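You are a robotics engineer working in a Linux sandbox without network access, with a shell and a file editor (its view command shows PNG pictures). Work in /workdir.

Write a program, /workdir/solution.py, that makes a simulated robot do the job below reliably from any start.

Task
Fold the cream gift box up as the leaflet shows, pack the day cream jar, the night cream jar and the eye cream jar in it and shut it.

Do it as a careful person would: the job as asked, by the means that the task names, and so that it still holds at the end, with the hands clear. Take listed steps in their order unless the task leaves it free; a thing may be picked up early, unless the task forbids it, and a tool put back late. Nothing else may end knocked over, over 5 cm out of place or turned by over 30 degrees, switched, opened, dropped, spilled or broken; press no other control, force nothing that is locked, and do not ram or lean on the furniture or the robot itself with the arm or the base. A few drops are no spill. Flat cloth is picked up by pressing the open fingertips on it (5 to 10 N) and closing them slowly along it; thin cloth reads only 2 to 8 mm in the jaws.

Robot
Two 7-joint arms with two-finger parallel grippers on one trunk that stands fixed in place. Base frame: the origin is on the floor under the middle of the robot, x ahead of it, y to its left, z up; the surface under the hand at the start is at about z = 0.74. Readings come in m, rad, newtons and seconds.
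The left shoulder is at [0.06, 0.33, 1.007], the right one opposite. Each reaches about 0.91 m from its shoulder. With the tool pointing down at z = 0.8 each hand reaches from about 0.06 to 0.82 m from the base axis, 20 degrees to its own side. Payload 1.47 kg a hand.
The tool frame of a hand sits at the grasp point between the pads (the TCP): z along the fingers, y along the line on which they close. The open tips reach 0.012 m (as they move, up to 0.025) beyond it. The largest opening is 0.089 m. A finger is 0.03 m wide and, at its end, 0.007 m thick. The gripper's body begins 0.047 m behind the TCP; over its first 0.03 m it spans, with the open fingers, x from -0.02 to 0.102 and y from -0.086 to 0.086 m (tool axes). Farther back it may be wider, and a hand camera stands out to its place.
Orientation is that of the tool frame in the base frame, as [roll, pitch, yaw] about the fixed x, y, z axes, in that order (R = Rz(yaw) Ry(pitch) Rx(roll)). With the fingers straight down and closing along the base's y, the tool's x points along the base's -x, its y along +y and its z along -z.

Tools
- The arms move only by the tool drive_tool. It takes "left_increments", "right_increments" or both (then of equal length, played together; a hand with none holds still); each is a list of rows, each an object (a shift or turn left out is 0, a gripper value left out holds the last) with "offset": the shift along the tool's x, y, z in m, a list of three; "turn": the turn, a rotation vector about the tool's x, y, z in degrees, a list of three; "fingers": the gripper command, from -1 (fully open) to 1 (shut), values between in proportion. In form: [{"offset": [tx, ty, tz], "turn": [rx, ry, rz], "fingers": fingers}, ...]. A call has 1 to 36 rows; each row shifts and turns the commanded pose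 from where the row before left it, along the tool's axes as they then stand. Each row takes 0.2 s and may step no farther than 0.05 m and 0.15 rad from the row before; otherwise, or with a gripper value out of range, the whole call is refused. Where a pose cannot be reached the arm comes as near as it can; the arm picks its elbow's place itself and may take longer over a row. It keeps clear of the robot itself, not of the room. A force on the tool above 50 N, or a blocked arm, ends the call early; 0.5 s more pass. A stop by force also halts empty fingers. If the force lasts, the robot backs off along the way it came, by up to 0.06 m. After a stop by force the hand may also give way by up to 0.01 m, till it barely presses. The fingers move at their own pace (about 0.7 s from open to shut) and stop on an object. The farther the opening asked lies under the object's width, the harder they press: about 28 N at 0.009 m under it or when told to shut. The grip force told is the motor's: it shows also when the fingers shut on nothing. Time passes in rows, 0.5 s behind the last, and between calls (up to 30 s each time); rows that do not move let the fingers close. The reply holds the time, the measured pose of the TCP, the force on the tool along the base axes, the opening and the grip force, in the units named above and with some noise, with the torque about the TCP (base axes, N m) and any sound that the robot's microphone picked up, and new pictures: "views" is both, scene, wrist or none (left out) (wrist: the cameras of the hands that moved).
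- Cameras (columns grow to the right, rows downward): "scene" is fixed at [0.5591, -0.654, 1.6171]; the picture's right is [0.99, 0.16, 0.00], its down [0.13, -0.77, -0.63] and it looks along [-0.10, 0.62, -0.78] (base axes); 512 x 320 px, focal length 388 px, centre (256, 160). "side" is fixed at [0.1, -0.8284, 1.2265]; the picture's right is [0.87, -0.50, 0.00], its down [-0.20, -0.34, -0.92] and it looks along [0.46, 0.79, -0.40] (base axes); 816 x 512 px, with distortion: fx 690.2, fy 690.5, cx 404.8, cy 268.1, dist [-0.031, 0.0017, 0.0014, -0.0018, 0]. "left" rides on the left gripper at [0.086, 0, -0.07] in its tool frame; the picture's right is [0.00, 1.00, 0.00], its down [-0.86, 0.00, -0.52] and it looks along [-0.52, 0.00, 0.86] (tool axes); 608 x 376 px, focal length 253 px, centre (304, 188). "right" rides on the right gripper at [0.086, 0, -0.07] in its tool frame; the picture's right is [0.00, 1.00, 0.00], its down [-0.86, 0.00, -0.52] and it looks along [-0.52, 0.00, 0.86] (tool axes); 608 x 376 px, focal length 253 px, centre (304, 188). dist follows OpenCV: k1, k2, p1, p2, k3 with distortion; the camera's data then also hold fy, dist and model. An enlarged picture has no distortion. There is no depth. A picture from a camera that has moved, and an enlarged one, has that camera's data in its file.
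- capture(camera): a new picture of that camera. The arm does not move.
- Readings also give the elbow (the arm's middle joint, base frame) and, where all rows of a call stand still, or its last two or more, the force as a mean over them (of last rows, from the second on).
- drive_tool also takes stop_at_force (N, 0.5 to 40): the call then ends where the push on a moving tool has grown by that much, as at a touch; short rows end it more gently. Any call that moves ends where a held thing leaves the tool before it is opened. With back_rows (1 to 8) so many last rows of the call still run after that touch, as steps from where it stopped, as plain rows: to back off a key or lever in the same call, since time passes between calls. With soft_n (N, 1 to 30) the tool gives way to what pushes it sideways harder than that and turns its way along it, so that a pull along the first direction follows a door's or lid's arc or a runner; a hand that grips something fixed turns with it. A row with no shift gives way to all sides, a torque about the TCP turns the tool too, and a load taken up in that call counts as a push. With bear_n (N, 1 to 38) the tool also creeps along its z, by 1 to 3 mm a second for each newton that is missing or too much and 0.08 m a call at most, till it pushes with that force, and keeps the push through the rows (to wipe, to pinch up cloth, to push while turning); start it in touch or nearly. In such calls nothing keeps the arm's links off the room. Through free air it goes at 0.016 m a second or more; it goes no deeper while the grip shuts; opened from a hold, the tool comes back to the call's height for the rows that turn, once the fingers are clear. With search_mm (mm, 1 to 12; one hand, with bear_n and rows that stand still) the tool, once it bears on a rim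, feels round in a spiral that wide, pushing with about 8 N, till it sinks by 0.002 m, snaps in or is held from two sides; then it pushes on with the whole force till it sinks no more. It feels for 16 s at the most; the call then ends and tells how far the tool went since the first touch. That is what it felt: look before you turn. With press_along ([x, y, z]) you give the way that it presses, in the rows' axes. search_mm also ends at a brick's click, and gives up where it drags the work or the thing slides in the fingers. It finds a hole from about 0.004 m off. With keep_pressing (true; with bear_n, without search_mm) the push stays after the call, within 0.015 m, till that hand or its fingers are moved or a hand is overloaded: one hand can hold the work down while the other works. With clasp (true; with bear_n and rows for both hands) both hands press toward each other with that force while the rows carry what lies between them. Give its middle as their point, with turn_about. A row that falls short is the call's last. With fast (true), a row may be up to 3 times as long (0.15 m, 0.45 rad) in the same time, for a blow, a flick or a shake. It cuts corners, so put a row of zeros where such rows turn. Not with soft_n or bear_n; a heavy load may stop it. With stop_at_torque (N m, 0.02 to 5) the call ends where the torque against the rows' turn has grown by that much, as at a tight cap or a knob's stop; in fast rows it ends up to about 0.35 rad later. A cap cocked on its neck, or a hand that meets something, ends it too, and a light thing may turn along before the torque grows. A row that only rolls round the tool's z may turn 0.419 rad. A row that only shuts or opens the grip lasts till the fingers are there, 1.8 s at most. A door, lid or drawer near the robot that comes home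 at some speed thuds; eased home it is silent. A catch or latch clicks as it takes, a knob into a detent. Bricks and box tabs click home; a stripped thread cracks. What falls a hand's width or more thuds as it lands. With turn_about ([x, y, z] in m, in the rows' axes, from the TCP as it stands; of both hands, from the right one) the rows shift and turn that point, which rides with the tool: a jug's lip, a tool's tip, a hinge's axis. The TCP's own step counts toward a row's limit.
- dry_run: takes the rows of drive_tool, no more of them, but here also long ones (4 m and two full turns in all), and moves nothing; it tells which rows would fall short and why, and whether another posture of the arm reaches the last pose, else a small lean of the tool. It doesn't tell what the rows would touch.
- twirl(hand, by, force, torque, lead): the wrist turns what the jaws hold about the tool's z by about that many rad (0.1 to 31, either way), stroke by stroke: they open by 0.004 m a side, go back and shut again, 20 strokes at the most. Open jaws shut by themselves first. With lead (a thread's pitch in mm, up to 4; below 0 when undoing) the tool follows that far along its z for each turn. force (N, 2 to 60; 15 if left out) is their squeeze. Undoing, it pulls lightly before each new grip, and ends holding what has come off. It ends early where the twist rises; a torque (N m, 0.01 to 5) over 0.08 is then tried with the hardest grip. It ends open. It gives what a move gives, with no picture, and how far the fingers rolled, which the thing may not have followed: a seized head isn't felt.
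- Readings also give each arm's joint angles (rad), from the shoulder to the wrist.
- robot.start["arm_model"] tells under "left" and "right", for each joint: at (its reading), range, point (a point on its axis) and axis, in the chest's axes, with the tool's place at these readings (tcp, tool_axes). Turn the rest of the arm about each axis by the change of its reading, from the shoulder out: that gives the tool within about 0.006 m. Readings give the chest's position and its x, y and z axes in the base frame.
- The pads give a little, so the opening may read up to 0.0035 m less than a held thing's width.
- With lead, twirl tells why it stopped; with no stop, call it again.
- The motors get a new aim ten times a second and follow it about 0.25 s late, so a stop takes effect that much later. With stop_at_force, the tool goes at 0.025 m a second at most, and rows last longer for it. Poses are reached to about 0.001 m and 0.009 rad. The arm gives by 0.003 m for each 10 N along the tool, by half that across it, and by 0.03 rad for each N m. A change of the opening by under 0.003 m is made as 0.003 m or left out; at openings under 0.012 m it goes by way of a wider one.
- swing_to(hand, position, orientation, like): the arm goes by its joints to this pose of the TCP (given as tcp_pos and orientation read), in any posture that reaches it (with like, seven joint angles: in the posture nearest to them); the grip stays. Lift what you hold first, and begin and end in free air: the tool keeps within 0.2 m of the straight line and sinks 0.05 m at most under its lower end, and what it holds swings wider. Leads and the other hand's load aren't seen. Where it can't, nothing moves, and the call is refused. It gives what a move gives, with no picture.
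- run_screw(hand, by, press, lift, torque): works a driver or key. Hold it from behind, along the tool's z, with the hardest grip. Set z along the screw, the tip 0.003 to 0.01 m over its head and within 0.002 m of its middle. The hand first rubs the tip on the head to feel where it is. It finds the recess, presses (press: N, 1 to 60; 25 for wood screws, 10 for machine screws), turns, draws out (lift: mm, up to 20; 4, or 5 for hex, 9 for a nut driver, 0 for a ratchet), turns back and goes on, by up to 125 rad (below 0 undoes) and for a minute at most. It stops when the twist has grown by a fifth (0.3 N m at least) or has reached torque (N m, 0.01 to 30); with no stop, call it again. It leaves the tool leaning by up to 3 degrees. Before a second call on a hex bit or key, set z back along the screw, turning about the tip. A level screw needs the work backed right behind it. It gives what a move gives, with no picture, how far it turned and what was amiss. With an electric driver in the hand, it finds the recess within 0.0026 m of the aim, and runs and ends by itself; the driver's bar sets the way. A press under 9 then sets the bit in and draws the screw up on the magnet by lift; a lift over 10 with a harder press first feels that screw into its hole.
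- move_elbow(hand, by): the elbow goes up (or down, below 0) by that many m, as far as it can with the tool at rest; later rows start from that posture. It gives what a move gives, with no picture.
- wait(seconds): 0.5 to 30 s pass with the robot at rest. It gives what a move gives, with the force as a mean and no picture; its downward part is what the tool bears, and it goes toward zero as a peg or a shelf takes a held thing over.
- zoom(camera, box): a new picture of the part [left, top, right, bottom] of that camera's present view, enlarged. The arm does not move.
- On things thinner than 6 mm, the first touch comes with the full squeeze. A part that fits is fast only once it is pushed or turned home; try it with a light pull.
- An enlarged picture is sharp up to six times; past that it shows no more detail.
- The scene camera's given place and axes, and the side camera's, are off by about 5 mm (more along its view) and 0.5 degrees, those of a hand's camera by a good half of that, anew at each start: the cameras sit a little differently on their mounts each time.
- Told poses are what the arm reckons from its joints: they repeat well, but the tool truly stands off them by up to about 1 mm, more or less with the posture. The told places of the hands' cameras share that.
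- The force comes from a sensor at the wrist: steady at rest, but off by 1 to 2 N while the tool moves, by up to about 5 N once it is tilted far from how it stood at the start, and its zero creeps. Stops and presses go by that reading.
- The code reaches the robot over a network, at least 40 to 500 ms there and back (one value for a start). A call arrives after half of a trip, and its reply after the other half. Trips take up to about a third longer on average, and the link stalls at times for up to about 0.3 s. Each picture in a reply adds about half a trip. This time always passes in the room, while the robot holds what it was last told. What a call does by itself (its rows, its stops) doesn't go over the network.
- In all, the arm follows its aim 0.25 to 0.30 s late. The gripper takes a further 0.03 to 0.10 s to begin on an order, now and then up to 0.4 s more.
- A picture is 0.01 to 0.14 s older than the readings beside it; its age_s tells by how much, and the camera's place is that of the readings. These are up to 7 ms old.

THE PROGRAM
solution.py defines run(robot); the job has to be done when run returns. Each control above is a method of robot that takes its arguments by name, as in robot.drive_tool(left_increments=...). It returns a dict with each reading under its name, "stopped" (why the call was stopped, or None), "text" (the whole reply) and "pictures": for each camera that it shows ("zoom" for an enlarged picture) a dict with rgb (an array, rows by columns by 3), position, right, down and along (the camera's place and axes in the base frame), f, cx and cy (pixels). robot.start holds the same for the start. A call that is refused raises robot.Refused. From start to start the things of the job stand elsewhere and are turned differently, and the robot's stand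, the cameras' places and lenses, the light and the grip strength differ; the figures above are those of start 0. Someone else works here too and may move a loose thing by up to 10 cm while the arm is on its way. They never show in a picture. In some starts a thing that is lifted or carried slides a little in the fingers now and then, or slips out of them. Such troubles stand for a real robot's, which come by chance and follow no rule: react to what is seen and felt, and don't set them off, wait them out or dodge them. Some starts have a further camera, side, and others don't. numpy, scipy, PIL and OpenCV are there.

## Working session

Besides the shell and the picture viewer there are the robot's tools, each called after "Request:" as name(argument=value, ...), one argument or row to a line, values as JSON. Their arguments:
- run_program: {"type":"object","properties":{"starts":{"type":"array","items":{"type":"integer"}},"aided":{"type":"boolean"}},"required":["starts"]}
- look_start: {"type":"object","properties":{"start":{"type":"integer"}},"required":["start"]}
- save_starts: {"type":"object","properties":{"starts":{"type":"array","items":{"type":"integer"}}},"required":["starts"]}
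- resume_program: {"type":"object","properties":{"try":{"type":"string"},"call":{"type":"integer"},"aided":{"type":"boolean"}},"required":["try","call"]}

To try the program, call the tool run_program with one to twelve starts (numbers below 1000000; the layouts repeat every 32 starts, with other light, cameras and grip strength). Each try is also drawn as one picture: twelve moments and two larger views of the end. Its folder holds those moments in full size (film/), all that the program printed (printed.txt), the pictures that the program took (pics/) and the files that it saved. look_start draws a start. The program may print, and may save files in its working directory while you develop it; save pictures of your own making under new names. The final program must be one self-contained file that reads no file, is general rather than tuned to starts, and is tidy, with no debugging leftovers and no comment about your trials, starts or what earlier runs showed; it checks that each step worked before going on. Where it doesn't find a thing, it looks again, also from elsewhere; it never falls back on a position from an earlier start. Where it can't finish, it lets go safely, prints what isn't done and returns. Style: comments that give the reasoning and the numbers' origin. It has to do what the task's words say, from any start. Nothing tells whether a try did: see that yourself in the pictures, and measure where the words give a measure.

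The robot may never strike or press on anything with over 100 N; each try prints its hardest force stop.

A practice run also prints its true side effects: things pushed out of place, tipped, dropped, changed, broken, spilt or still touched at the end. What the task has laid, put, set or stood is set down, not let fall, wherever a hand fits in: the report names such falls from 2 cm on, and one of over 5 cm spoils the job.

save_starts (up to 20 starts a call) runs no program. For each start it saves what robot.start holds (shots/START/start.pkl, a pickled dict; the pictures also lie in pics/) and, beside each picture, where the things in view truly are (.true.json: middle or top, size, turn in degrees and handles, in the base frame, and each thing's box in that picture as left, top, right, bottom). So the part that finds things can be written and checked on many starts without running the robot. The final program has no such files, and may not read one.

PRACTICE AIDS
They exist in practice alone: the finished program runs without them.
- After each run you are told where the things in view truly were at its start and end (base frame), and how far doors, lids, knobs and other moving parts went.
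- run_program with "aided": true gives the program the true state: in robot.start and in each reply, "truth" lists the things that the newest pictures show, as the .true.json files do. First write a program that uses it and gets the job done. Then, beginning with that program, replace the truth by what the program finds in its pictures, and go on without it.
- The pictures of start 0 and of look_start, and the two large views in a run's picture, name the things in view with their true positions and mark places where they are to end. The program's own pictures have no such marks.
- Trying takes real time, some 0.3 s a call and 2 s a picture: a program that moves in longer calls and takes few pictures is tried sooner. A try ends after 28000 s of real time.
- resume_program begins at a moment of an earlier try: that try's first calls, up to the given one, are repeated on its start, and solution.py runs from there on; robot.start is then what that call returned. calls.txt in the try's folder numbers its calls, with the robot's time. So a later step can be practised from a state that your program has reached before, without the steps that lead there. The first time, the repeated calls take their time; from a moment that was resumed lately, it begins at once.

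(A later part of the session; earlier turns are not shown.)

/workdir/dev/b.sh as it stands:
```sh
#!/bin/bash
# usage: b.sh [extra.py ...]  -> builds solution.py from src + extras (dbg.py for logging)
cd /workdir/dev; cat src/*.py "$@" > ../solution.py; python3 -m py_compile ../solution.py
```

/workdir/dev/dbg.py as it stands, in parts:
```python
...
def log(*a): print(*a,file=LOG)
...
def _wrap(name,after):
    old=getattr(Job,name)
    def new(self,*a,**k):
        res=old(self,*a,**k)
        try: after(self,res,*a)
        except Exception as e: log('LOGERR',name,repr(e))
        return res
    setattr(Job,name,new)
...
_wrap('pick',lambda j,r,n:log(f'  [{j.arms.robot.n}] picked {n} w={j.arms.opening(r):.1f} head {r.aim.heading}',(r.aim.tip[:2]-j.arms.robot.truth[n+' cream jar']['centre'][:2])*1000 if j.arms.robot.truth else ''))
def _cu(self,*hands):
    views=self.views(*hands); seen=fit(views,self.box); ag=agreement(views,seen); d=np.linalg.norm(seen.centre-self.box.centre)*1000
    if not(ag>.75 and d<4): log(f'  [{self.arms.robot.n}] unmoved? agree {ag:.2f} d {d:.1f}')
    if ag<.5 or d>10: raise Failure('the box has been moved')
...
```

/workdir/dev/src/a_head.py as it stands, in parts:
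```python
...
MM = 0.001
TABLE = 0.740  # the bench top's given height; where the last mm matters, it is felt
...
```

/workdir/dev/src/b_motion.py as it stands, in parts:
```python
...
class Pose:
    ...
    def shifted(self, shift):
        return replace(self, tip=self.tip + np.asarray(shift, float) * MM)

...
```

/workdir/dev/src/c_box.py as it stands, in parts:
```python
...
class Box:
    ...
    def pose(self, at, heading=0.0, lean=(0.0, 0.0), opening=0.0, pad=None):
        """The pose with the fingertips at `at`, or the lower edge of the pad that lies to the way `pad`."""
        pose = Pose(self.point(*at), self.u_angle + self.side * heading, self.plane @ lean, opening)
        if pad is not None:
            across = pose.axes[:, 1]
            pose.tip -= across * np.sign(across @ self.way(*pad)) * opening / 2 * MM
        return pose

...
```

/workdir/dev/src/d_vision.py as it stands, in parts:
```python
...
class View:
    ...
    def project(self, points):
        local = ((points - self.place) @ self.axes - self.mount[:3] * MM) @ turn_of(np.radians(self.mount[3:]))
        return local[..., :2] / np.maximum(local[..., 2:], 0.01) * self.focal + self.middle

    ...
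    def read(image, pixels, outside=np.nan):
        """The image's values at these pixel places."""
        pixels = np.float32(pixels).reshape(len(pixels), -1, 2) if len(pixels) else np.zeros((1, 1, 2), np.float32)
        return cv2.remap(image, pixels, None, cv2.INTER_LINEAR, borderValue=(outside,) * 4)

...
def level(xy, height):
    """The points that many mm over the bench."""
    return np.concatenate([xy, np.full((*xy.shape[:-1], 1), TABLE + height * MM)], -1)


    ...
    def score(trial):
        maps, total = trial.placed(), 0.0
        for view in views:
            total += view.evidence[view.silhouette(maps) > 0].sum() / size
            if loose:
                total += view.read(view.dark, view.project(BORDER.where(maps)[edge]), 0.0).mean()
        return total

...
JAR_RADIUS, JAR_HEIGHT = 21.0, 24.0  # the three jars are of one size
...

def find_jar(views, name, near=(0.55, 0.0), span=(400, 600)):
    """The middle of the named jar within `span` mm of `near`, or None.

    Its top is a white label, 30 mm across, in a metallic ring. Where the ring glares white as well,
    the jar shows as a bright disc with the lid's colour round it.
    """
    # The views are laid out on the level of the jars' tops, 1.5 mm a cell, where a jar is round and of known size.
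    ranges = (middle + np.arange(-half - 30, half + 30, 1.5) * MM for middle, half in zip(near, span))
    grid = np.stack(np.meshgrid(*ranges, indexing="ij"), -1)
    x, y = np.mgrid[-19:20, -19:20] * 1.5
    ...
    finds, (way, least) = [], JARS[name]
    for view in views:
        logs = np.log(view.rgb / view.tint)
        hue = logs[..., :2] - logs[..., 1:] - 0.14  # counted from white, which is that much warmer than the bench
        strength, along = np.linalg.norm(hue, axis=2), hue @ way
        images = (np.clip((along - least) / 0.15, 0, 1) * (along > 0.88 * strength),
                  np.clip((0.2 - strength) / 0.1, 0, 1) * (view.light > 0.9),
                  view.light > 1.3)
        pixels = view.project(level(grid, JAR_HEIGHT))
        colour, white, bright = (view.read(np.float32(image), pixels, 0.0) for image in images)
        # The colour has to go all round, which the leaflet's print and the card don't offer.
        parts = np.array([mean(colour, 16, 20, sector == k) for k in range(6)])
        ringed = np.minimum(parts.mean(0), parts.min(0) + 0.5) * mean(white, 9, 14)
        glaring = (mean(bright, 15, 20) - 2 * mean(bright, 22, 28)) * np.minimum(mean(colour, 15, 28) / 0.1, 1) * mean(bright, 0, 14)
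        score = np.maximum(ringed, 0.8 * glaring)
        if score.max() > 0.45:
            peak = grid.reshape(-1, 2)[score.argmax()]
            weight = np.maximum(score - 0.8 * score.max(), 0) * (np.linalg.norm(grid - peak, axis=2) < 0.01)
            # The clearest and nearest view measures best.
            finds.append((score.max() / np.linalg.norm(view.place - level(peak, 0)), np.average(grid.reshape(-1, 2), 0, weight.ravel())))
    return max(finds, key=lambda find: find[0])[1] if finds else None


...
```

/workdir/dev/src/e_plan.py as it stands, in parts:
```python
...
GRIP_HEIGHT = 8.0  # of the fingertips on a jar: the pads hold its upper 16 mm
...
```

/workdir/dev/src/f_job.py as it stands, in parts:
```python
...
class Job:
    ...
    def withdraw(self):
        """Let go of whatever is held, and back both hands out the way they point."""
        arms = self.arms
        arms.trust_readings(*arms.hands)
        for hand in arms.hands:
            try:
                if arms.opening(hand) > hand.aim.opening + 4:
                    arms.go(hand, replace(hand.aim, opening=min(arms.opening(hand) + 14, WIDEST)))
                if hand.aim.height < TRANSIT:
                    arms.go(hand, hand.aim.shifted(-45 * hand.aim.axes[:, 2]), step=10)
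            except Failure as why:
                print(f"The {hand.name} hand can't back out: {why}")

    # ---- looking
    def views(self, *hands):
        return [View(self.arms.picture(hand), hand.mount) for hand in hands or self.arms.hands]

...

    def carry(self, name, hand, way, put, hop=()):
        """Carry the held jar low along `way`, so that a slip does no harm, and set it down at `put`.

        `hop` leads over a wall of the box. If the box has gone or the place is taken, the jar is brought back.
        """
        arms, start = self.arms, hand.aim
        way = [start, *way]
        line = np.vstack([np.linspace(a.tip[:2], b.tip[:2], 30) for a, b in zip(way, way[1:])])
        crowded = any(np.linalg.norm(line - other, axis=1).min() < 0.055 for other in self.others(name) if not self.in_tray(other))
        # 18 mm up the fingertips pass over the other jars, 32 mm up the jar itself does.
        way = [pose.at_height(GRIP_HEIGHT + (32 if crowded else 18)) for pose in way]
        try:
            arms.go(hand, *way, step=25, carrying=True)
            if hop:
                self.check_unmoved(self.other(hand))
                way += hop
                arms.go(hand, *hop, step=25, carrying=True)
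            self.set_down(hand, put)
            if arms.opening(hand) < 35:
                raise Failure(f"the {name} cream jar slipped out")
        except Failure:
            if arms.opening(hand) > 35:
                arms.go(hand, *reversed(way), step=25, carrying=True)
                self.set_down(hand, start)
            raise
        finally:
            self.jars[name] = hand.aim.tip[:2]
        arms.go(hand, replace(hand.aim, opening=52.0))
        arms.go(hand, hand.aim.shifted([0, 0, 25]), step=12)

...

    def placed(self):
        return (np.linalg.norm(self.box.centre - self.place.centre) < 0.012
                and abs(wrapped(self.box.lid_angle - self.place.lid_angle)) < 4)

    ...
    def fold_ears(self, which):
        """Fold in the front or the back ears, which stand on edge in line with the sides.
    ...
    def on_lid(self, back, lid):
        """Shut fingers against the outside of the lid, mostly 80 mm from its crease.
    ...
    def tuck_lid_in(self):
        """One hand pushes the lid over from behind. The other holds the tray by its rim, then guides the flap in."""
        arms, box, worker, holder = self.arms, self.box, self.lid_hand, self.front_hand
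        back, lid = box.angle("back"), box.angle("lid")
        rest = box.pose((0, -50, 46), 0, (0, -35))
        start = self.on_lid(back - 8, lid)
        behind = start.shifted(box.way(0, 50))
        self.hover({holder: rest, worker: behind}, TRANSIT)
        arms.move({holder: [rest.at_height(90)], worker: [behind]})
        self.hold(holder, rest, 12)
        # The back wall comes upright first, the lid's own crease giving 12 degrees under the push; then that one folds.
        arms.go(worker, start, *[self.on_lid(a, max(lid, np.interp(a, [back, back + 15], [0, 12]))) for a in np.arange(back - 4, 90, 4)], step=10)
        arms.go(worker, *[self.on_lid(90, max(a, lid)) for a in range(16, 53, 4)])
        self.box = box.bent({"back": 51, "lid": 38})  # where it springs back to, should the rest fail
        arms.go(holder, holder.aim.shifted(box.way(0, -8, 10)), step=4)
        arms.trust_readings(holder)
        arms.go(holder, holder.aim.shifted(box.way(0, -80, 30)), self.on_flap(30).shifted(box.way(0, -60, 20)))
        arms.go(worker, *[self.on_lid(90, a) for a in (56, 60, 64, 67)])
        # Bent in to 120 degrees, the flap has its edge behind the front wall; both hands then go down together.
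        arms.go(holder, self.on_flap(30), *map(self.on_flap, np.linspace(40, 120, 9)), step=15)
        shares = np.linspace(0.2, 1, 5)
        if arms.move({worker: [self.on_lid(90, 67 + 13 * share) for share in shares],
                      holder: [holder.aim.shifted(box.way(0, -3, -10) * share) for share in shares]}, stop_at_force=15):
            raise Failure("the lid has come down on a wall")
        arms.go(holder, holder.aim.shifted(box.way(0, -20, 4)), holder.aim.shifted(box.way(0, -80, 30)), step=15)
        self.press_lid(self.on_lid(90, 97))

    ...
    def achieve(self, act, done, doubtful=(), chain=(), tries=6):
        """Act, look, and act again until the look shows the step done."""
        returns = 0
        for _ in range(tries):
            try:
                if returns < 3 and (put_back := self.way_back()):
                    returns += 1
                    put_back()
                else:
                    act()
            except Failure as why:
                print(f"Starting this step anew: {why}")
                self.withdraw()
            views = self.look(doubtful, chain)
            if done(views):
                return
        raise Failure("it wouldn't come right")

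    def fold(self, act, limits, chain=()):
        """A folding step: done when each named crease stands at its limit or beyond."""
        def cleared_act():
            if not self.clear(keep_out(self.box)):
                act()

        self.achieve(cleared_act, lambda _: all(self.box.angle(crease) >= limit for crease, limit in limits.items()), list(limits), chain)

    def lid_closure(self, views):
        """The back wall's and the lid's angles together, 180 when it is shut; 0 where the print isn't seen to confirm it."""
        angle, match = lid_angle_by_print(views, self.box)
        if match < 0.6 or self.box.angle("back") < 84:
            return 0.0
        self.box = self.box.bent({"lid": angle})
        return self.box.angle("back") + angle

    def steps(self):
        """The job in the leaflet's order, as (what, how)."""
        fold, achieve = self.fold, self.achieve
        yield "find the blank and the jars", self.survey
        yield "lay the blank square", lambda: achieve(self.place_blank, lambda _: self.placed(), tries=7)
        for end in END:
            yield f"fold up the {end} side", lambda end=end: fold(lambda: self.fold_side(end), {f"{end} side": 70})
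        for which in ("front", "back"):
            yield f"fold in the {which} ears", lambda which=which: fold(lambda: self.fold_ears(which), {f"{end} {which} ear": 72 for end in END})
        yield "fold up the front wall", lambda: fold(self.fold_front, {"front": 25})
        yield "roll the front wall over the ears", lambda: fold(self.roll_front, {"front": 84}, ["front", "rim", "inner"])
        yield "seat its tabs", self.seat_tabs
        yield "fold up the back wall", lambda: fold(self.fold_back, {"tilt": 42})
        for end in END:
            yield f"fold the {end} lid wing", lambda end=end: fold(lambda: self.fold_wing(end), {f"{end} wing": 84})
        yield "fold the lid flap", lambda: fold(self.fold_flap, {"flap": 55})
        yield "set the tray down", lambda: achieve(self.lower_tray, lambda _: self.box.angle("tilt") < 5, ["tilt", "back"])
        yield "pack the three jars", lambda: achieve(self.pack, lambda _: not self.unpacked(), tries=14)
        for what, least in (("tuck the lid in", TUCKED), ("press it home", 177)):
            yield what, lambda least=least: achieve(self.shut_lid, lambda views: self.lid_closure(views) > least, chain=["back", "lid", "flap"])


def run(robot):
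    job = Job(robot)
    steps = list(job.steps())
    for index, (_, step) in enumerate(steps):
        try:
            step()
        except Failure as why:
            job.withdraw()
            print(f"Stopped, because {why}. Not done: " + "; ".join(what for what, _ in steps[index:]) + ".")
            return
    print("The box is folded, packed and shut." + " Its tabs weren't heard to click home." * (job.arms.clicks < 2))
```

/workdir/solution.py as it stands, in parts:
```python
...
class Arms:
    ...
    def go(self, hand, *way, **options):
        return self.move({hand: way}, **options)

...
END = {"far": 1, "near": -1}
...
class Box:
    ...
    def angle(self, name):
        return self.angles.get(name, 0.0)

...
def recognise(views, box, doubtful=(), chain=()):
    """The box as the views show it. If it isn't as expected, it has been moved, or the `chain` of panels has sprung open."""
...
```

```bash
cd /workdir/dev; grep -B8 -A6 '!! Start' ../runs/052_start90/log.txt | cut -c1-200; cat rs.sh; ls ../runs/052_start67 | tr '\n' ' '; sed -n '425,442p' ../runs/052_start67/calls.txt | cut -c1-140
```

```text
== 0 find the blank and the jars
[13] t=20 survey at [548.3  33.4] -0.1 err [0.2 0.3] -0.1
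  edge 0.3499999999999998 place [520.  40.] side -1 {'day': array([ 0.3, -1.3]), 'night': array([-0.5,  0. ]), 'eye': array([-0.3,  1.1])}
== 1 lay the blank square
  [19] moved eye cream jar [0.51, -0.144, 0.752] [0.503, -0.18, 0.752] 93.0 0
  [22] STOP stopped in row 3 (right hand): the force on the tool changed by as much as was asked; the commanded pose now lies on the row's line, as far along as the tool got
!! Starting this step anew: a finger came down on something
[28] t=51 look at [547.7  33.1] -0.2 agree 0.99 err [-0.1 -0.3] -0.2
  [38] picked eye w=42.0 head 0.0 [-0.8  1.4]
  [39] moved eye cream jar [0.499, -0.2, 0.752] [0.435, -0.26, 0.77] 93.0 0
  [41] STOP stopped in row 5 (right hand): the force on the tool changed by as much as was asked; the commanded pose now lies on the row's line, as far along as the tool got
  [53] picked night w=41.5 head 0.0 [-0.6 -0.1]
  [54] moved night cream jar [0.437, -0.138, 0.752] [0.521, -0.3, 0.77] -156.0 0
#!/bin/bash
# usage: rs.sh RUNFOLDER CALL STEP [extra.py] -> dev build resuming from that look, at that step
cd /workdir/dev
python3 - "$@" <<'PY'
import sys,zlib,base64
d=open(f'../runs/{sys.argv[1]}/state{sys.argv[2]}.pkl','rb').read()
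open('/tmp/resume.py','w').write(f"\nimport zlib,base64\nRESUME=(zlib.decompress(base64.b64decode({base64.b64encode(zlib.compress(d))!r})),{sys.argv[3]})\n")
PY
./b.sh /tmp/resume.py $4 dbg.py
calls.txt film film.png joints.txt log.txt pics printed.txt solution.py state108.pkl state13.pkl state132.pkl state156.pkl state183.pkl state210.pkl state235.pkl state266.pkl state285.pkl state307.pkl state33.pkl state331.pkl state355.pkl state381.pkl state401.pkl state424.pkl state460.pkl state480.pkl state503.pkl state52.pkl state526.pkl state551.pkl state568.pkl state69.pkl state89.pkl 425 808.6 s drive_tool
426 810.1 s drive_tool
427 811.1 s drive_tool
428 812.2 s drive_tool
429 812.4 s capture
430 813.7 s drive_tool
431 813.9 s capture
432 815.1 s drive_tool
433 816.5 s drive_tool
434 817.9 s drive_tool
435 818.1 s capture
436 821.2 s drive_tool
437 821.4 s capture
438 823.6 s drive_tool
439 824.5 s drive_tool
440 826.0 s drive_tool
441 827.0 s drive_tool
442 827.9 s drive_tool
```

```bash
cd /workdir/dev; cat > /tmp/ed3.py <<'EOF'
def sub(path, pairs):
    s=open(path).read()
    for a,b in pairs:
        assert s.count(a)==1,(path,s.count(a),a)
        s=s.replace(a,b)
    open(path,'w').write(s)
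sub('src/d_vision.py',[
('def find_jar(views, name, near=(0.55, 0.0), span=(400, 600)):\n    """The middle of the named jar within `span` mm of `near`, or None.',
 'def find_jar(views, name, near=(0.55, 0.0), span=(400, 600), top=JAR_HEIGHT):\n    """The middle of the named jar within `span` mm of `near`, or None; `top` is the height of its top.'),
("view.project(level(grid, JAR_HEIGHT))","view.project(level(grid, top))"),
])
sub('src/f_job.py',[
('''    def carry(self, name, hand, way, put, hop=()):
''','''    def sag(self, name, hand):
        """How far the held jar has slid down in the fingers (mm); 0 if that isn't to be seen.

        The hand's camera looks at it aslant, so a top that lies lower than supposed seems to lie nearer.
        """
        view, tip = self.views(hand)[0], hand.aim.tip[:2]
        for guess in (0, 8, 16):
            top = hand.aim.height - GRIP_HEIGHT + JAR_HEIGHT - guess
            found = find_jar([view], name, tip, (20, 20), top)
            if found is not None:
                depth = (view.place[2] - TABLE) / MM - top
                return guess + depth * (np.linalg.norm(view.place[:2] - tip) / np.linalg.norm(view.place[:2] - found) - 1)
        return 0.0

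    def carry(self, name, hand, way, put, hop=()):
'''),
('''                way += hop
''','''                # Make up for a slide, less the 2 mm that may be the camera's error.
                hop = [pose.shifted([0, 0, np.clip(self.sag(name, hand) - 2, 0, 16)]) for pose in hop]
                way += hop
'''),
])
s=open('src/f_job.py').read()
s=s.replace('''                hop = [pose.shifted([0, 0, np.clip(self.sag(name, hand) - 2, 0, 16)]) for pose in hop]
''','''                higher = np.clip(self.sag(name, hand) - 2, 0, 16)
                hop = [pose.shifted([0, 0, higher]) for pose in hop]
''')
open('src/f_job.py','w').write(s)
s=open('dbg.py').read()
s=s.replace("def _cu(self","_wrap('sag',lambda j,r,n,h:log(f'  [{j.arms.robot.n}] sag {n} {r:.1f}',f\"true {h.aim.height-GRIP_HEIGHT+12-(j.arms.robot.truth[n+' cream jar']['centre'][2]-TABLE)*1000:.1f}\" if j.arms.robot.truth else ''))\ndef _cu(self")
open('dbg.py','w').write(s)
EOF
python3 /tmp/ed3.py; ./rs.sh 052_start67 424 14
```

```text
(no output)
```

Request:
resume_program(
  try="052_start67",
  call=422,
  aided=true,
)

```text
start 67: the program ran to its end; ended at 941 s after 90 calls; force stops 0; side effects: none; picture: runs/053_start67/film.png
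truly, at the start (base frame, m): cream gift box middle [0.64, -0.038, 0.741], turned 86.0 degrees; day cream jar middle [0.483, 0.115, 0.752], turned 7.0 degrees; cream gift box inside top [0.638, -0.038, 0.743], turned 86.0 degrees; night cream jar middle [0.704, -0.28, 0.752], turned 57.0 degrees; eye cream jar middle [0.465, -0.273, 0.752], turned 19.0 degrees; cream gift box right lid wing middle [0.493, 0.074, 0.741], turned to 0.0 degrees (shut 90.0, open 0.0); cream gift box left lid wing middle [0.48, -0.131, 0.741], turned to 0.0 degrees (shut 90.0, open 0.0); cream gift box left back ear middle [0.555, -0.146, 0.741], turned to 0.0 degrees (shut 90.0, open 0.0); cream gift box right back ear middle [0.57, 0.08, 0.741], turned to 0.0 degrees (shut 90.0, open 0.0); cream gift box lid flap middle [0.421, -0.024, 0.741], turned to 0.0 degrees (shut 90.0, open 0.0); cream gift box lid middle [0.489, -0.028, 0.741], turned to -0.0 degrees (shut 90.0, open 0.0); cream gift box left side middle [0.633, -0.151, 0.741], turned to 0.0 degrees (shut 90.0, open 0.0); cream gift box back wall middle [0.562, -0.033, 0.741], turned to -0.0 degrees (shut 90.0, open 0.0); cream gift box right side middle [0.647, 0.075, 0.741], turned to 0.0 degrees (shut 90.0, open 0.0); cream gift box left front ear middle [0.713, -0.156, 0.741], turned to -0.0 degrees (shut 90.0, open 0.0); cream gift box right front ear middle [0.728, 0.069, 0.741], turned to -0.0 degrees (shut 90.0, open 0.0)
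truly, at the end (base frame, m): cream gift box middle [0.573, -0.038, 0.741], turned -1.0 degrees; day cream jar middle [0.518, -0.034, 0.755], turned 5.0 degrees; cream gift box inside top [0.573, -0.036, 0.743], turned -1.0 degrees; night cream jar middle [0.573, -0.035, 0.755], turned 57.0 degrees; eye cream jar middle [0.625, -0.035, 0.755], turned 18.0 degrees; cream gift box wall top middle [0.571, -0.091, 0.785], turned to 82.9 degrees (shut 90.0, open 0.0); cream gift box front wall middle [0.571, -0.095, 0.763], turned to 89.3 degrees (shut 90.0, open 0.0); cream gift box inner wall middle [0.572, -0.088, 0.764], turned to 96.0 degrees (shut 90.0, open 0.0); cream gift box lid flap middle [0.572, -0.083, 0.765], turned to 85.3 degrees (shut 90.0, open 0.0); cream gift box right front ear middle [0.636, -0.093, 0.763], turned to 89.5 degrees (shut 90.0, open 0.0); cream gift box back wall middle [0.574, 0.02, 0.763], turned to 87.2 degrees (shut 90.0, open 0.0); cream gift box lid middle [0.573, -0.031, 0.783], turned to 94.3 degrees (shut 90.0, open 0.0); cream gift box left front ear middle [0.507, -0.09, 0.763], turned to 89.5 degrees (shut 90.0, open 0.0); cream gift box right back ear middle [0.641, 0.014, 0.763], turned to 89.3 degrees (shut 90.0, open 0.0); cream gift box left back ear middle [0.507, 0.017, 0.763], turned to 89.3 degrees (shut 90.0, open 0.0); cream gift box right lid wing middle [0.66, -0.035, 0.768], turned to 90.1 degrees (shut 90.0, open 0.0)
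truly, parts that move: cream gift box right lid wing turns from 90 (shut) to 0 (open) degrees: 0 at the start, 0 to 151.8 on the way, 90.1 at the end; cream gift box left lid wing turns from 90 (shut) to 0 (open) degrees: 0 at the start, 0 to 155.3 on the way, 92.1 at the end; cream gift box left back ear turns from 90 (shut) to 0 (open) degrees: 0 at the start, -20.5 to 172 on the way, 89.3 at the end; cream gift box right back ear turns from 90 (shut) to 0 (open) degrees: 0 at the start, -9 to 167.5 on the way, 89.3 at the end; cream gift box lid flap turns from 90 (shut) to 0 (open) degrees: 0 at the start, 0 to 142.4 on the way, 85.3 at the end; cream gift box lid turns from 90 (shut) to 0 (open) degrees: -0 at the start, -0.1 to 94.3 on the way, 94.3 at the end; cream gift box left side turns from 90 (shut) to 0 (open) degrees: 0 at the start, 0 to 143.3 on the way, 89.4 at the end; cream gift box back wall turns from 90 (shut) to 0 (open) degrees: -0 at the start, -0.1 to 90.6 on the way, 87.2 at the end
The box is folded, packed and shut.
```

```bash
cd /workdir/dev; cut -c1-160 ../runs/053_start67/log.txt; ls ../runs/053_start67/pics | head -20
```

```text
== 14 pack the three jars
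  [434] picked night w=41.9 head 0.0 [0.9 0.4]
  [436] moved night cream jar [0.703, -0.278, 0.752] [0.57, -0.142, 0.763] 57.0 1
  [438] sag night 7.7 true 7.0
  [439] moved night cream jar [0.569, -0.142, 0.763] [0.572, -0.034, 0.803] 57.0 1
  [441] moved night cream jar [0.572, -0.034, 0.802] [0.572, -0.034, 0.755] 57.0 1
  [441] STOP stopped in row 12 (right hand): the force on the tool changed by as much as was asked; the commanded pose now lies on the row's line, as far along 
[448] t=832 look at [572.3 -36.5] 88.6 agree 1.00 err [ 0.6 -0.1] 0.1 front=89(92) rim=83(82) inner=96(97) back=46(45) flap=73(72) ffe=90(90) fbe=85(86) fw=90(9
  [458] picked eye w=41.9 head 0.0 [0.  0.5]
  [460] moved eye cream jar [0.465, -0.272, 0.752] [0.621, -0.143, 0.77] 18.0 0
  [462] sag eye 0.3 true 1.0
  [463] moved eye cream jar [0.621, -0.143, 0.769] [0.624, -0.035, 0.803] 18.0 0
  [465] moved eye cream jar [0.624, -0.035, 0.804] [0.624, -0.035, 0.755] 18.0 0
  [465] STOP stopped in row 11 (right hand): the force on the tool changed by as much as was asked; the commanded pose now lies on the row's line, as far along 
[472] t=865 look at [572.2 -36.5] 88.6 agree 1.00 err [ 0.6 -0.2] 0.1
== 15 tuck the lid in
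[497] t=912 look at [573.2 -36.5] 88.7 agree 1.00 err [0.5 1.2] 0.2 back=87(88) lid=89(84) flap=90(88) fbe=89(86) nbe=89(92)
  shut? 176.0 (np.float64(88.5), np.float32(0.94448173))
== 16 press it home
[514] t=940 look at [573.2 -36.7] 88.7 agree 0.99 err [0.5 1. ] 0.2 lid=94(85) flap=85(88)
  shut? 182.5 (np.float64(95.0), np.float32(0.96918964))
!! The box is folded, packed and shut.
479_right.json
479_right.png
481_right.json
481_right.png
485_left.json
485_left.png
487_left.json
487_left.png
488_right.json
488_right.png
498_left.json
498_left.png
499_right.json
499_right.png
504_right.json
504_right.png
506_right.json
506_right.png
510_left.json
510_left.png
```

```bash
cd /workdir/dev; grep -B5 -A3 '!! Start' ../runs/052_start67/log.txt | head -12 | cut -c1-200; grep -h "force\b.*\[\|joints\|unmoved\|thud\|reach" ../runs/052_*/log.txt | grep -v STOP | cut -c1-140 | head -30; for s in 63 53 56 90 74 69 67 81; do grep "shut?" ../runs/052_start$s/log.txt | awk '{printf "%s ",$2}'; echo; done
```

```text
[33] t=53 look at [639.7 -37. ] 176.3 agree 0.99 err [0.9 0.6] 0.1
  [46] moved cream gift box [0.64, -0.037, 0.742] [0.583, -0.037, 0.742] 24.0 0
[52] t=84 look at [582.8 -35.6] 113.4 agree 0.99 err [0.4 1.1] -0.1
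  [62] picked day w=41.6 head 0.0 [2.6 1.8]
  [63] STOP stopped in row 2 (left hand): the held thing left the tool; the commanded pose is now the measured one
!! Starting this step anew: stopped in row 2 (left hand): the held thing left the tool; the commanded pose is now the measured one
[69] t=105 look at [582.7 -35.6] 113.4 agree 0.99 err [0.4 1.1] -0.1
  [79] picked day w=41.6 head 0.0 [2.6 0.4]
  [80] moved day cream jar [0.479, 0.259, 0.752] [0.478, 0.28, 0.77] 7.0 0
--
  [446] STOP stopped in row 4 (right hand): the force on the tool changed by as much as was asked; the commanded pose now lies on the row's line, as far along as the tool got
  [448] moved night cream jar [0.566, -0.034, 0.793] [0.587, -0.035, 0.793] 56.0 1
175.0 181.5 
173.5 181.0 
175.0 181.0 
177.0 181.5 
176.0 181.0 
175.0 181.0 
172.0 182.0 
173.5 181.5 
```

View /workdir/runs/052_start90/film.png

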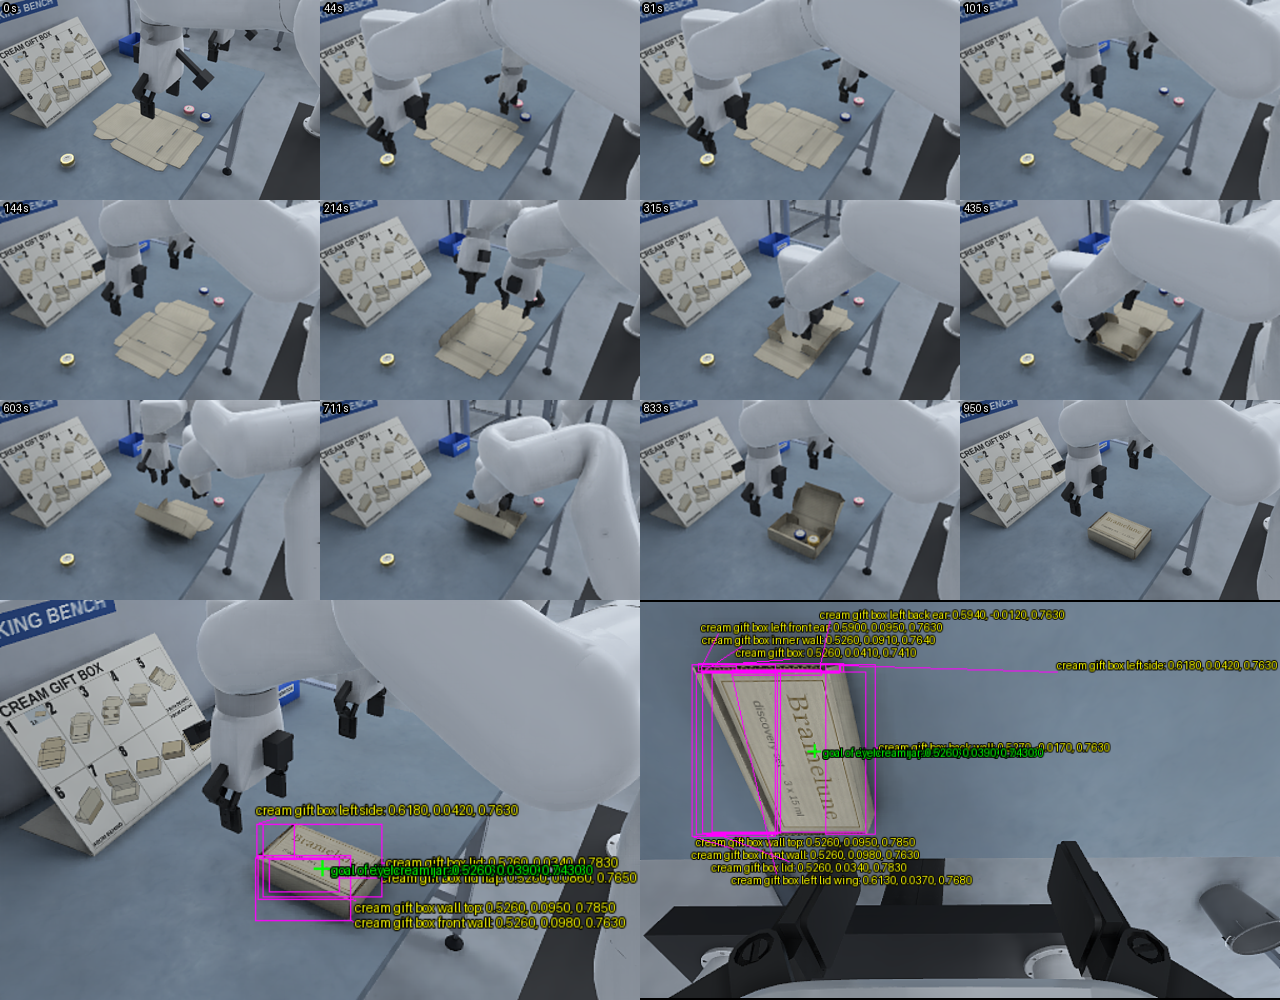

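```bash
cd /workdir/dev; python3 - <<'EOF'
s=open('src/f_job.py').read()
def r(a,b):
    global s
    assert s.count(a)==1,a
    s=s.replace(a,b)
r('''        arms.go(worker, start, *[self.on_lid(a, max(lid, np.interp(a, [back, back + 15], [0, 12]))) for a in np.arange(back - 4, 90, 4)], step=10)
''','''        rising = [self.on_lid(a, max(lid, np.interp(a, [back, back + 15], [0, 12]))) for a in np.arange(back - 4, 90, 4)]
        arms.go(worker, start, *rising, step=10)
''')
r('''            yield f"fold in the {which} ears", lambda which=which: fold(lambda: self.fold_ears(which), {f"{end} {which} ear": 72 for end in END})
''','''            yield f"fold in the {which} ears", lambda which=which: fold(
                lambda: self.fold_ears(which), {f"{end} {which} ear": 72 for end in END})
''')
r('''            yield what, lambda least=least: achieve(self.shut_lid, lambda views: self.lid_closure(views) > least, chain=["back", "lid", "flap"])
''','''            yield what, lambda least=least: achieve(
                self.shut_lid, lambda views: self.lid_closure(views) > least, chain=["back", "lid", "flap"])
''')
r('''        """The job in the leaflet's order, as (what, how)."""
''','''        """The job in the leaflet's order, as (what, how).

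        A crease's limit lies some 5 to 15 degrees under where a good fold comes to rest, and is enough for the next step.
        """
''')
r('''        """Act, look, and act again until the look shows the step done."""
''','''        """Act, look, and act again until the look shows the step done; a box that has strayed is first brought back.

        `doubtful` and `chain` name the creases that the act changes, as for recognise.
        """
''')
r('''        self.achieve(cleared_act, lambda _: all(self.box.angle(crease) >= limit for crease, limit in limits.items()), list(limits), chain)
''','''        def done(_):
            return all(self.box.angle(crease) >= limit for crease, limit in limits.items())

        self.achieve(cleared_act, done, list(limits), chain)
''')
r('''def run(robot):
''','''def run(robot):
    """Do the steps in turn. Where one can't be done, let go, back off and say what is left."""
''')
r('''    def placed(self):
        return (np.linalg''','''    def placed(self):
        """Whether the blank lies near enough to its place; the folds go by where it is seen, not by the place."""
        return (np.linalg''')
open('src/f_job.py','w').write(s)
EOF
./b.sh; awk 'length>135 {print FILENAME":"FNR": "length}' src/*.py; grep -n -i "trial\|start [0-9]\|earlier\|debug\|TODO\|tried\|runs\b" ../solution.py; sed -n '/def hold/,/def others/p' src/f_job.py; sed -n '/def sag/,/def park/p' src/f_job.py
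```

```text
src/d_vision.py:299: 137
546:    def score(trial):
547:        maps, total = trial.placed(), 0.0
556:    return max((box.bent(dict(zip(creases, trial))) for trial in itertools.product(angles, repeat=len(creases))), key=score)
572:    def merit(trial):
573:        return np.nan_to_num(agreement(views, trial))
680:        # The edge runs along y. Counted toward the robot, it is the last row in which more bench shows
    def hold(self, hand, pose, newtons, against=(0.0, 0.0)):
        """Press shut fingers on the card and leave them pressing.

        The aim is shifted by `against`, so that the arm is braced before the other hand's push comes.
        """
        arms = self.arms
        # Of leaning fingertips, 30 by 12.6 mm, a corner lands first. The rows get shorter toward it, as a fast one would overshoot.
        corner = abs(pose.axes[2, :2]) @ [15.0, 6.3]
        arms.go(hand, *[pose.shifted([0, 0, corner + above]) for above in (10, 4, -1)])
        # As the arm gives, its tip creeps away from the shoulder by about 0.3 mm a newton: aim back by as much.
        home = hand.shoulder - pose.tip[:2]
        pull = np.array([*(home / np.linalg.norm(home) * 0.3 * newtons + against), 0.0])
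        hand.unload = [0, 0, newtons / 2.7] - pull  # arm and pads give by 1 mm for 2.7 N
        arms.go(hand, *[hand.aim.shifted(pull * share) for share in (0, 0, 0.2, 0.4, 0.6, 0.8, 1, 1, 1, 1)],
                bear_n=newtons, press_along=(pose.axes.T @ [0, 0, -1]).tolist(), keep_pressing=True)

    def release(self, hand):
        """Take the holder's load off the way it came on, so that the card isn't flicked aside, and go up."""
        unloaded = hand.aim.shifted(hand.unload)
        self.arms.go(hand, unloaded, unloaded.shifted([0, 0, 8]), step=4)
        self.arms.trust_readings(hand)
        self.arms.go(hand, hand.aim.at_height(110))

    def touch_table(self, hand, pose):
        """Set a pad down beside the card; gives the height (mm) at which this arm reads the table."""
        arms = self.arms
        arms.go(hand, *[pose.shifted([0, 0, above]) for above in (14, 7, 3)])
        arms.trust_readings(hand)
        arms.go(hand, pose.shifted([0, 0, -1]), step=2)
        height = (arms.measured(hand).tip[2] - pose.tip[2]) / MM
        if height > 2:
            raise Failure("a finger came down on something")
        return height

    def lift(self, worker, holder, rest, pad, length, preload, top=50):
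        """Raise a flat panel by its edge: pushed against it, the pad has friction enough to take it up.

        pad(r, z) is the worker's pose with its pad r mm outward of the crease. The arm gives by `preload` mm,
        which makes about 13 N; the holder's 25 N give twice that in friction. Gives how much farther out than seen the edge was felt.
        """
        arms = self.arms
        self.hover({holder: rest, worker: pad(length + 7, 0)})
        outward = (pad(1, 0).tip - pad(0, 0).tip) / MM
        self.hold(holder, rest, 25, 4 * outward[:2])
        floor = self.touch_table(worker, pad(length + 7, 0)) - 0.4
        arms.go(worker, pad(length, floor), pad(length - 6, floor), step=4)
        # Aimed 6 mm into the edge, the pad reads about 1 mm inside it.
        off = (arms.measured(worker).tip - pad(length, 0).tip) @ outward / MM + 1.0
        if off < -3:
            off = 0.0  # the panel is up already, and the pad met no edge
        radius = length - preload
        arms.go(worker, pad(off + radius, floor), step=3)
        arms.go(worker, *[pad(*(radius * polar(a) + [off, floor])) for a in range(5, top + 1, 5)])
        return off

    # ---- the jars

    def others(self, name):
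    def sag(self, name, hand):
        """How far the held jar has slid down in the fingers (mm); 0 if that isn't to be seen.

        The hand's camera looks at it aslant, so a top that lies lower than supposed seems to lie nearer.
        """
        view, tip = self.views(hand)[0], hand.aim.tip[:2]
        for guess in (0, 8, 16):
            top = hand.aim.height - GRIP_HEIGHT + JAR_HEIGHT - guess
            found = find_jar([view], name, tip, (20, 20), top)
            if found is not None:
                depth = (view.place[2] - TABLE) / MM - top
                return guess + depth * (np.linalg.norm(view.place[:2] - tip) / np.linalg.norm(view.place[:2] - found) - 1)
        return 0.0

    def carry(self, name, hand, way, put, hop=()):
        """Carry the held jar low along `way`, so that a slip does no harm, and set it down at `put`.

        `hop` leads over a wall of the box. If the box has gone or the place is taken, the jar is brought back.
        """
        arms, start = self.arms, hand.aim
        way = [start, *way]
        line = np.vstack([np.linspace(a.tip[:2], b.tip[:2], 30) for a, b in zip(way, way[1:])])
        crowded = any(np.linalg.norm(line - other, axis=1).min() < 0.055 for other in self.others(name) if not self.in_tray(other))
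        # 18 mm up the fingertips pass over the other jars, 32 mm up the jar itself does.
        way = [pose.at_height(GRIP_HEIGHT + (32 if crowded else 18)) for pose in way]
        try:
            arms.go(hand, *way, step=25, carrying=True)
            if hop:
                self.check_unmoved(self.other(hand))
                # Make up for a slide, less the 2 mm that may be the camera's error.
                higher = np.clip(self.sag(name, hand) - 2, 0, 16)
                hop = [pose.shifted([0, 0, higher]) for pose in hop]
                way += hop
                arms.go(hand, *hop, step=25, carrying=True)
            self.set_down(hand, put)
            if arms.opening(hand) < 35:
                raise Failure(f"the {name} cream jar slipped out")
        except Failure:
            if arms.opening(hand) > 35:
                arms.go(hand, *reversed(way), step=25, carrying=True)
                self.set_down(hand, start)
            raise
        finally:
            self.jars[name] = hand.aim.tip[:2]
        arms.go(hand, replace(hand.aim, opening=52.0))
        arms.go(hand, hand.aim.shifted([0, 0, 25]), step=12)

    def park(self, name, hand, clearance):
```

```bash
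cd /workdir/dev; python3 - <<'EOF'
import re
s=open('src/f_job.py').read()
def r(a,b):
    global s
    assert s.count(a)==1,a
    s=s.replace(a,b)
r('''        which makes about 13 N; the holder's 25 N give twice that in friction. Gives how much farther out than seen the edge was felt.
''','''        which makes about 13 N; the holder's 25 N give twice that in friction.
        Gives how much farther out than seen the edge was felt.
''')
r('''        # Of leaning fingertips, 30 by 12.6 mm, a corner lands first. The rows get shorter toward it, as a fast one would overshoot.
''','''        # Of leaning fingertips, 30 by 12.6 mm, a corner lands first. The last rows are short, lest the hand overshoot.
''')
r('''        except Failure as why:
            job.withdraw()
''','''        except Exception as why:  # whatever it was, the hands have to let go
            job.withdraw()
''')
r('''        arms.go(hand, replace(hand.aim, opening=52.0))
''','''        arms.go(hand, replace(hand.aim, opening=52.0))  # 5 mm a side frees the jar, and keeps off the walls
''')
open('src/f_job.py','w').write(s)
s=open('src/d_vision.py').read()
s=re.sub(r'\btrial\b','guess',s)
r('''            finds.append((score.max() / np.linalg.norm(view.place - level(peak, 0)), np.average(grid.reshape(-1, 2), 0, weight.ravel())))
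''','''            merit = score.max() / np.linalg.norm(view.place - level(peak, 0))
            finds.append((merit, np.average(grid.reshape(-1, 2), 0, weight.ravel())))
''')
open('src/d_vision.py','w').write(s)
EOF
./b.sh; cp ../solution.py final_v1.py; md5sum ../solution.py; grep -n "open(\|pickle\|truth" ../solution.py
```

```text
9277cac8eabd7df937ae1268958cb502  ../solution.py
```

Request:
run_program(
  starts=[3200,4801,5602,7204,8006,9607,11208,12809,14411,16012,17613,19214],
)

```text
start 3200: the program ran to its end; ended at 915 s after 463 calls; force stops 0; side effects: none; picture: runs/054_start3200/film.png
truly, at the start (base frame, m): cream gift box middle [0.588, 0.023, 0.741], turned 119.0 degrees; day cream jar middle [0.44, 0.186, 0.752], turned 67.0 degrees; cream gift box inside top [0.587, 0.022, 0.743], turned 119.0 degrees; night cream jar middle [0.637, -0.213, 0.752], turned 129.0 degrees; eye cream jar middle [0.363, -0.269, 0.752], turned 146.0 degrees; cream gift box right back ear middle [0.466, 0.084, 0.741], turned to 0.0 degrees (shut 90.0, open 0.0); cream gift box right side middle [0.533, 0.122, 0.741], turned to 0.0 degrees (shut 90.0, open 0.0); cream gift box right lid wing middle [0.404, 0.038, 0.741], turned to 0.0 degrees (shut 90.0, open 0.0); cream gift box back wall middle [0.52, -0.015, 0.741], turned to -0.0 degrees (shut 90.0, open 0.0); cream gift box right front ear middle [0.603, 0.161, 0.741], turned to -0.0 degrees (shut 90.0, open 0.0); cream gift box lid middle [0.456, -0.05, 0.741], turned to -0.0 degrees (shut 90.0, open 0.0); cream gift box lid flap middle [0.396, -0.084, 0.741], turned to 0.0 degrees (shut 90.0, open 0.0); cream gift box front wall middle [0.657, 0.061, 0.741], turned to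 -0.0 degrees (shut 90.0, open 0.0); cream gift box wall top middle [0.678, 0.073, 0.741], turned to -0.0 degrees (shut 90.0, open 0.0); cream gift box left lid wing middle [0.504, -0.141, 0.741], turned to 0.0 degrees (shut 90.0, open 0.0); cream gift box inner wall middle [0.7, 0.085, 0.741], turned to 0.0 degrees (shut 90.0, open 0.0)
truly, at the end (base frame, m): cream gift box middle [0.526, 0.037, 0.741], turned -179.0 degrees; day cream jar middle [0.473, 0.036, 0.755], turned 67.0 degrees; cream gift box inside top [0.526, 0.036, 0.743], turned -179.0 degrees; night cream jar middle [0.526, 0.036, 0.755], turned 129.0 degrees; eye cream jar middle [0.577, 0.039, 0.755], turned 147.0 degrees; cream gift box wall top middle [0.526, 0.091, 0.785], turned to 82.6 degrees (shut 90.0, open 0.0); cream gift box front wall middle [0.525, 0.094, 0.763], turned to 89.3 degrees (shut 90.0, open 0.0); cream gift box inner wall middle [0.526, 0.087, 0.764], turned to 96.4 degrees (shut 90.0, open 0.0); cream gift box lid flap middle [0.526, 0.083, 0.765], turned to 85.2 degrees (shut 90.0, open 0.0); cream gift box left front ear middle [0.59, 0.092, 0.763], turned to 89.5 degrees (shut 90.0, open 0.0); cream gift box lid middle [0.526, 0.03, 0.783], turned to 94.3 degrees (shut 90.0, open 0.0); cream gift box back wall middle [0.527, -0.02, 0.763], turned to 87.2 degrees (shut 90.0, open 0.0); cream gift box right front ear middle [0.461, 0.09, 0.763], turned to 89.5 degrees (shut 90.0, open 0.0); cream gift box left back ear middle [0.595, -0.015, 0.763], turned to 89.4 degrees (shut 90.0, open 0.0); cream gift box right back ear middle [0.46, -0.017, 0.763], turned to 89.4 degrees (shut 90.0, open 0.0); cream gift box left lid wing middle [0.613, 0.034, 0.768], turned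 to 91.6 degrees (shut 90.0, open 0.0)
truly, parts that move: cream gift box right back ear turns from 90 (shut) to 0 (open) degrees: 0 at the start, -20.6 to 171.2 on the way, 89.4 at the end; cream gift box right side turns from 90 (shut) to 0 (open) degrees: 0 at the start, 0 to 143.3 on the way, 89.4 at the end; cream gift box right lid wing turns from 90 (shut) to 0 (open) degrees: 0 at the start, 0 to 151.7 on the way, 90.1 at the end; cream gift box back wall turns from 90 (shut) to 0 (open) degrees: -0 at the start, -0 to 90.6 on the way, 87.2 at the end; cream gift box right front ear turns from 90 (shut) to 0 (open) degrees: -0 at the start, -20.6 to 171.2 on the way, 89.5 at the end; cream gift box lid turns from 90 (shut) to 0 (open) degrees: -0 at the start, -0.1 to 94.3 on the way, 94.3 at the end; cream gift box lid flap turns from 90 (shut) to 0 (open) degrees: 0 at the start, 0 to 144.4 on the way, 85.2 at the end; cream gift box front wall turns from 90 (shut) to 0 (open) degrees: -0 at the start, -0 to 92 on the way, 89.3 at the end
The box is folded, packed and shut.

start 4801: the program ran to its end; ended at 842 s after 477 calls; force stops 0; side effects: none; picture: runs/054_start4801/film.png
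truly, at the start (base frame, m): cream gift box middle [0.586, -0.01, 0.741], turned 20.0 degrees; day cream jar middle [0.436, 0.35, 0.752], turned -78.0 degrees; cream gift box inside top [0.586, -0.008, 0.743], turned 20.0 degrees; night cream jar middle [0.532, -0.241, 0.752], turned 76.0 degrees; eye cream jar middle [0.697, -0.158, 0.752], turned 126.0 degrees; cream gift box lid flap middle [0.512, 0.197, 0.741], turned to 0.0 degrees (shut 90.0, open 0.0); cream gift box left lid wing middle [0.438, 0.1, 0.741], turned to 0.0 degrees (shut 90.0, open 0.0); cream gift box left front ear middle [0.507, -0.124, 0.741], turned to -0.0 degrees (shut 90.0, open 0.0); cream gift box lid middle [0.535, 0.132, 0.741], turned to -0.0 degrees (shut 90.0, open 0.0); cream gift box left side middle [0.48, -0.048, 0.741], turned to 0.0 degrees (shut 90.0, open 0.0); cream gift box left back ear middle [0.454, 0.025, 0.741], turned to 0.0 degrees (shut 90.0, open 0.0); cream gift box back wall middle [0.56, 0.064, 0.741], turned to -0.0 degrees (shut 90.0, open 0.0); cream gift box wall top middle [0.621, -0.107, 0.741], turned to -0.0 degrees (shut 90.0, open 0.0); cream gift box front wall middle [0.613, -0.084, 0.741], turned to -0.0 degrees (shut 90.0, open 0.0); cream gift box inner wall middle [0.63, -0.13, 0.741], turned to 0.0 degrees (shut 90.0, open 0.0); cream gift box right lid wing middle [0.631, 0.169, 0.741], turned to 0.0 degrees (shut 90.0, open 0.0)
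truly, at the end (base frame, m): cream gift box middle [0.526, -0.04, 0.741], turned 0.0 degrees; day cream jar middle [0.474, -0.04, 0.755], turned -77.0 degrees; cream gift box inside top [0.526, -0.039, 0.743], turned 0.0 degrees; night cream jar middle [0.523, -0.039, 0.755], turned 77.0 degrees; eye cream jar middle [0.577, -0.039, 0.755], turned 127.0 degrees; cream gift box wall top middle [0.527, -0.094, 0.785], turned to 83.4 degrees (shut 90.0, open 0.0); cream gift box front wall middle [0.527, -0.097, 0.763], turned to 89.3 degrees (shut 90.0, open 0.0); cream gift box lid flap middle [0.527, -0.086, 0.766], turned to 85.9 degrees (shut 90.0, open 0.0); cream gift box inner wall middle [0.527, -0.09, 0.764], turned to 95.6 degrees (shut 90.0, open 0.0); cream gift box right front ear middle [0.591, -0.093, 0.763], turned to 89.5 degrees (shut 90.0, open 0.0); cream gift box lid middle [0.526, -0.033, 0.784], turned to 93.6 degrees (shut 90.0, open 0.0); cream gift box left front ear middle [0.462, -0.094, 0.763], turned to 89.5 degrees (shut 90.0, open 0.0); cream gift box back wall middle [0.526, 0.017, 0.763], turned to 87.1 degrees (shut 90.0, open 0.0); cream gift box right back ear middle [0.593, 0.014, 0.763], turned to 89.3 degrees (shut 90.0, open 0.0); cream gift box right lid wing middle [0.613, -0.035, 0.768], turned to 89.5 degrees (shut 90.0, open 0.0); cream gift box right side middle [0.618, -0.04, 0.763], turned to 89.2 degrees (shut 90.0, open 0.0)
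truly, parts that move: cream gift box lid flap turns from 90 (shut) to 0 (open) degrees: 0 at the start, 0 to 140.5 on the way, 85.9 at the end; cream gift box left lid wing turns from 90 (shut) to 0 (open) degrees: 0 at the start, 0 to 154 on the way, 91.3 at the end; cream gift box left front ear turns from 90 (shut) to 0 (open) degrees: -0 at the start, -19.8 to 171.7 on the way, 89.5 at the end; cream gift box lid turns from 90 (shut) to 0 (open) degrees: -0 at the start, -0.2 to 93.6 on the way, 93.6 at the end; cream gift box left side turns from 90 (shut) to 0 (open) degrees: 0 at the start, 0 to 143 on the way, 89.2 at the end; cream gift box left back ear turns from 90 (shut) to 0 (open) degrees: 0 at the start, -19.8 to 169.9 on the way, 89.3 at the end; cream gift box back wall turns from 90 (shut) to 0 (open) degrees: -0 at the start, -0 to 90.6 on the way, 87.1 at the end; cream gift box wall top turns from 90 (shut) to 0 (open) degrees: -0 at the start, -0 to 98.2 on the way, 83.4 at the end
The box is folded, packed and shut.

start 5602: the program ran to its end; ended at 1042 s after 478 calls; force stops 0; side effects: none; picture: runs/054_start5602/film.png
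truly, at the start (base frame, m): cream gift box middle [0.524, 0.054, 0.741], turned -120.0 degrees; day cream jar middle [0.545, 0.281, 0.752], turned 172.0 degrees; cream gift box inside top [0.525, 0.053, 0.743], turned -120.0 degrees; night cream jar middle [0.403, -0.204, 0.752], turned -106.0 degrees; eye cream jar middle [0.614, -0.222, 0.752], turned -151.0 degrees; cream gift box inner wall middle [0.414, 0.118, 0.741], turned to 0.0 degrees (shut 90.0, open 0.0); cream gift box wall top middle [0.435, 0.106, 0.741], turned to -0.0 degrees (shut 90.0, open 0.0); cream gift box left front ear middle [0.512, 0.192, 0.741], turned to -0.0 degrees (shut 90.0, open 0.0); cream gift box front wall middle [0.456, 0.093, 0.741], turned to -0.0 degrees (shut 90.0, open 0.0); cream gift box left side middle [0.581, 0.151, 0.741], turned to 0.0 degrees (shut 90.0, open 0.0); cream gift box right side middle [0.467, -0.044, 0.741], turned to 0.0 degrees (shut 90.0, open 0.0); cream gift box right back ear middle [0.534, -0.083, 0.741], turned to 0.0 degrees (shut 90.0, open 0.0); cream gift box right front ear middle [0.397, -0.003, 0.741], turned to -0.0 degrees (shut 90.0, open 0.0); cream gift box right lid wing middle [0.605, -0.112, 0.741], turned to 0.0 degrees (shut 90.0, open 0.0); cream gift box left back ear middle [0.648, 0.112, 0.741], turned to 0.0 degrees (shut 90.0, open 0.0); cream gift box back wall middle [0.591, 0.014, 0.741], turned to -0.0 degrees (shut 90.0, open 0.0)
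truly, at the end (base frame, m): cream gift box middle [0.513, 0.038, 0.741], turned -180.0 degrees; day cream jar middle [0.46, 0.037, 0.755], turned 167.0 degrees; cream gift box inside top [0.513, 0.037, 0.743], turned -180.0 degrees; night cream jar middle [0.514, 0.035, 0.755], turned -106.0 degrees; eye cream jar middle [0.565, 0.037, 0.755], turned -151.0 degrees; cream gift box wall top middle [0.513, 0.092, 0.785], turned to 82.4 degrees (shut 90.0, open 0.0); cream gift box front wall middle [0.513, 0.095, 0.763], turned to 89.3 degrees (shut 90.0, open 0.0); cream gift box inner wall middle [0.513, 0.088, 0.764], turned to 96.6 degrees (shut 90.0, open 0.0); cream gift box lid flap middle [0.513, 0.083, 0.766], turned to 85.8 degrees (shut 90.0, open 0.0); cream gift box left front ear middle [0.578, 0.092, 0.763], turned to 89.5 degrees (shut 90.0, open 0.0); cream gift box lid middle [0.513, 0.031, 0.784], turned to 93.7 degrees (shut 90.0, open 0.0); cream gift box back wall middle [0.513, -0.019, 0.763], turned to 87.1 degrees (shut 90.0, open 0.0); cream gift box right front ear middle [0.449, 0.092, 0.763], turned to 89.5 degrees (shut 90.0, open 0.0); cream gift box left back ear middle [0.581, -0.015, 0.763], turned to 89.3 degrees (shut 90.0, open 0.0); cream gift box left lid wing middle [0.6, 0.034, 0.768], turned to 89.6 degrees (shut 90.0, open 0.0); cream gift box left side middle [0.605, 0.038, 0.763], turned to 89.3 degrees (shut 90.0, open 0.0)
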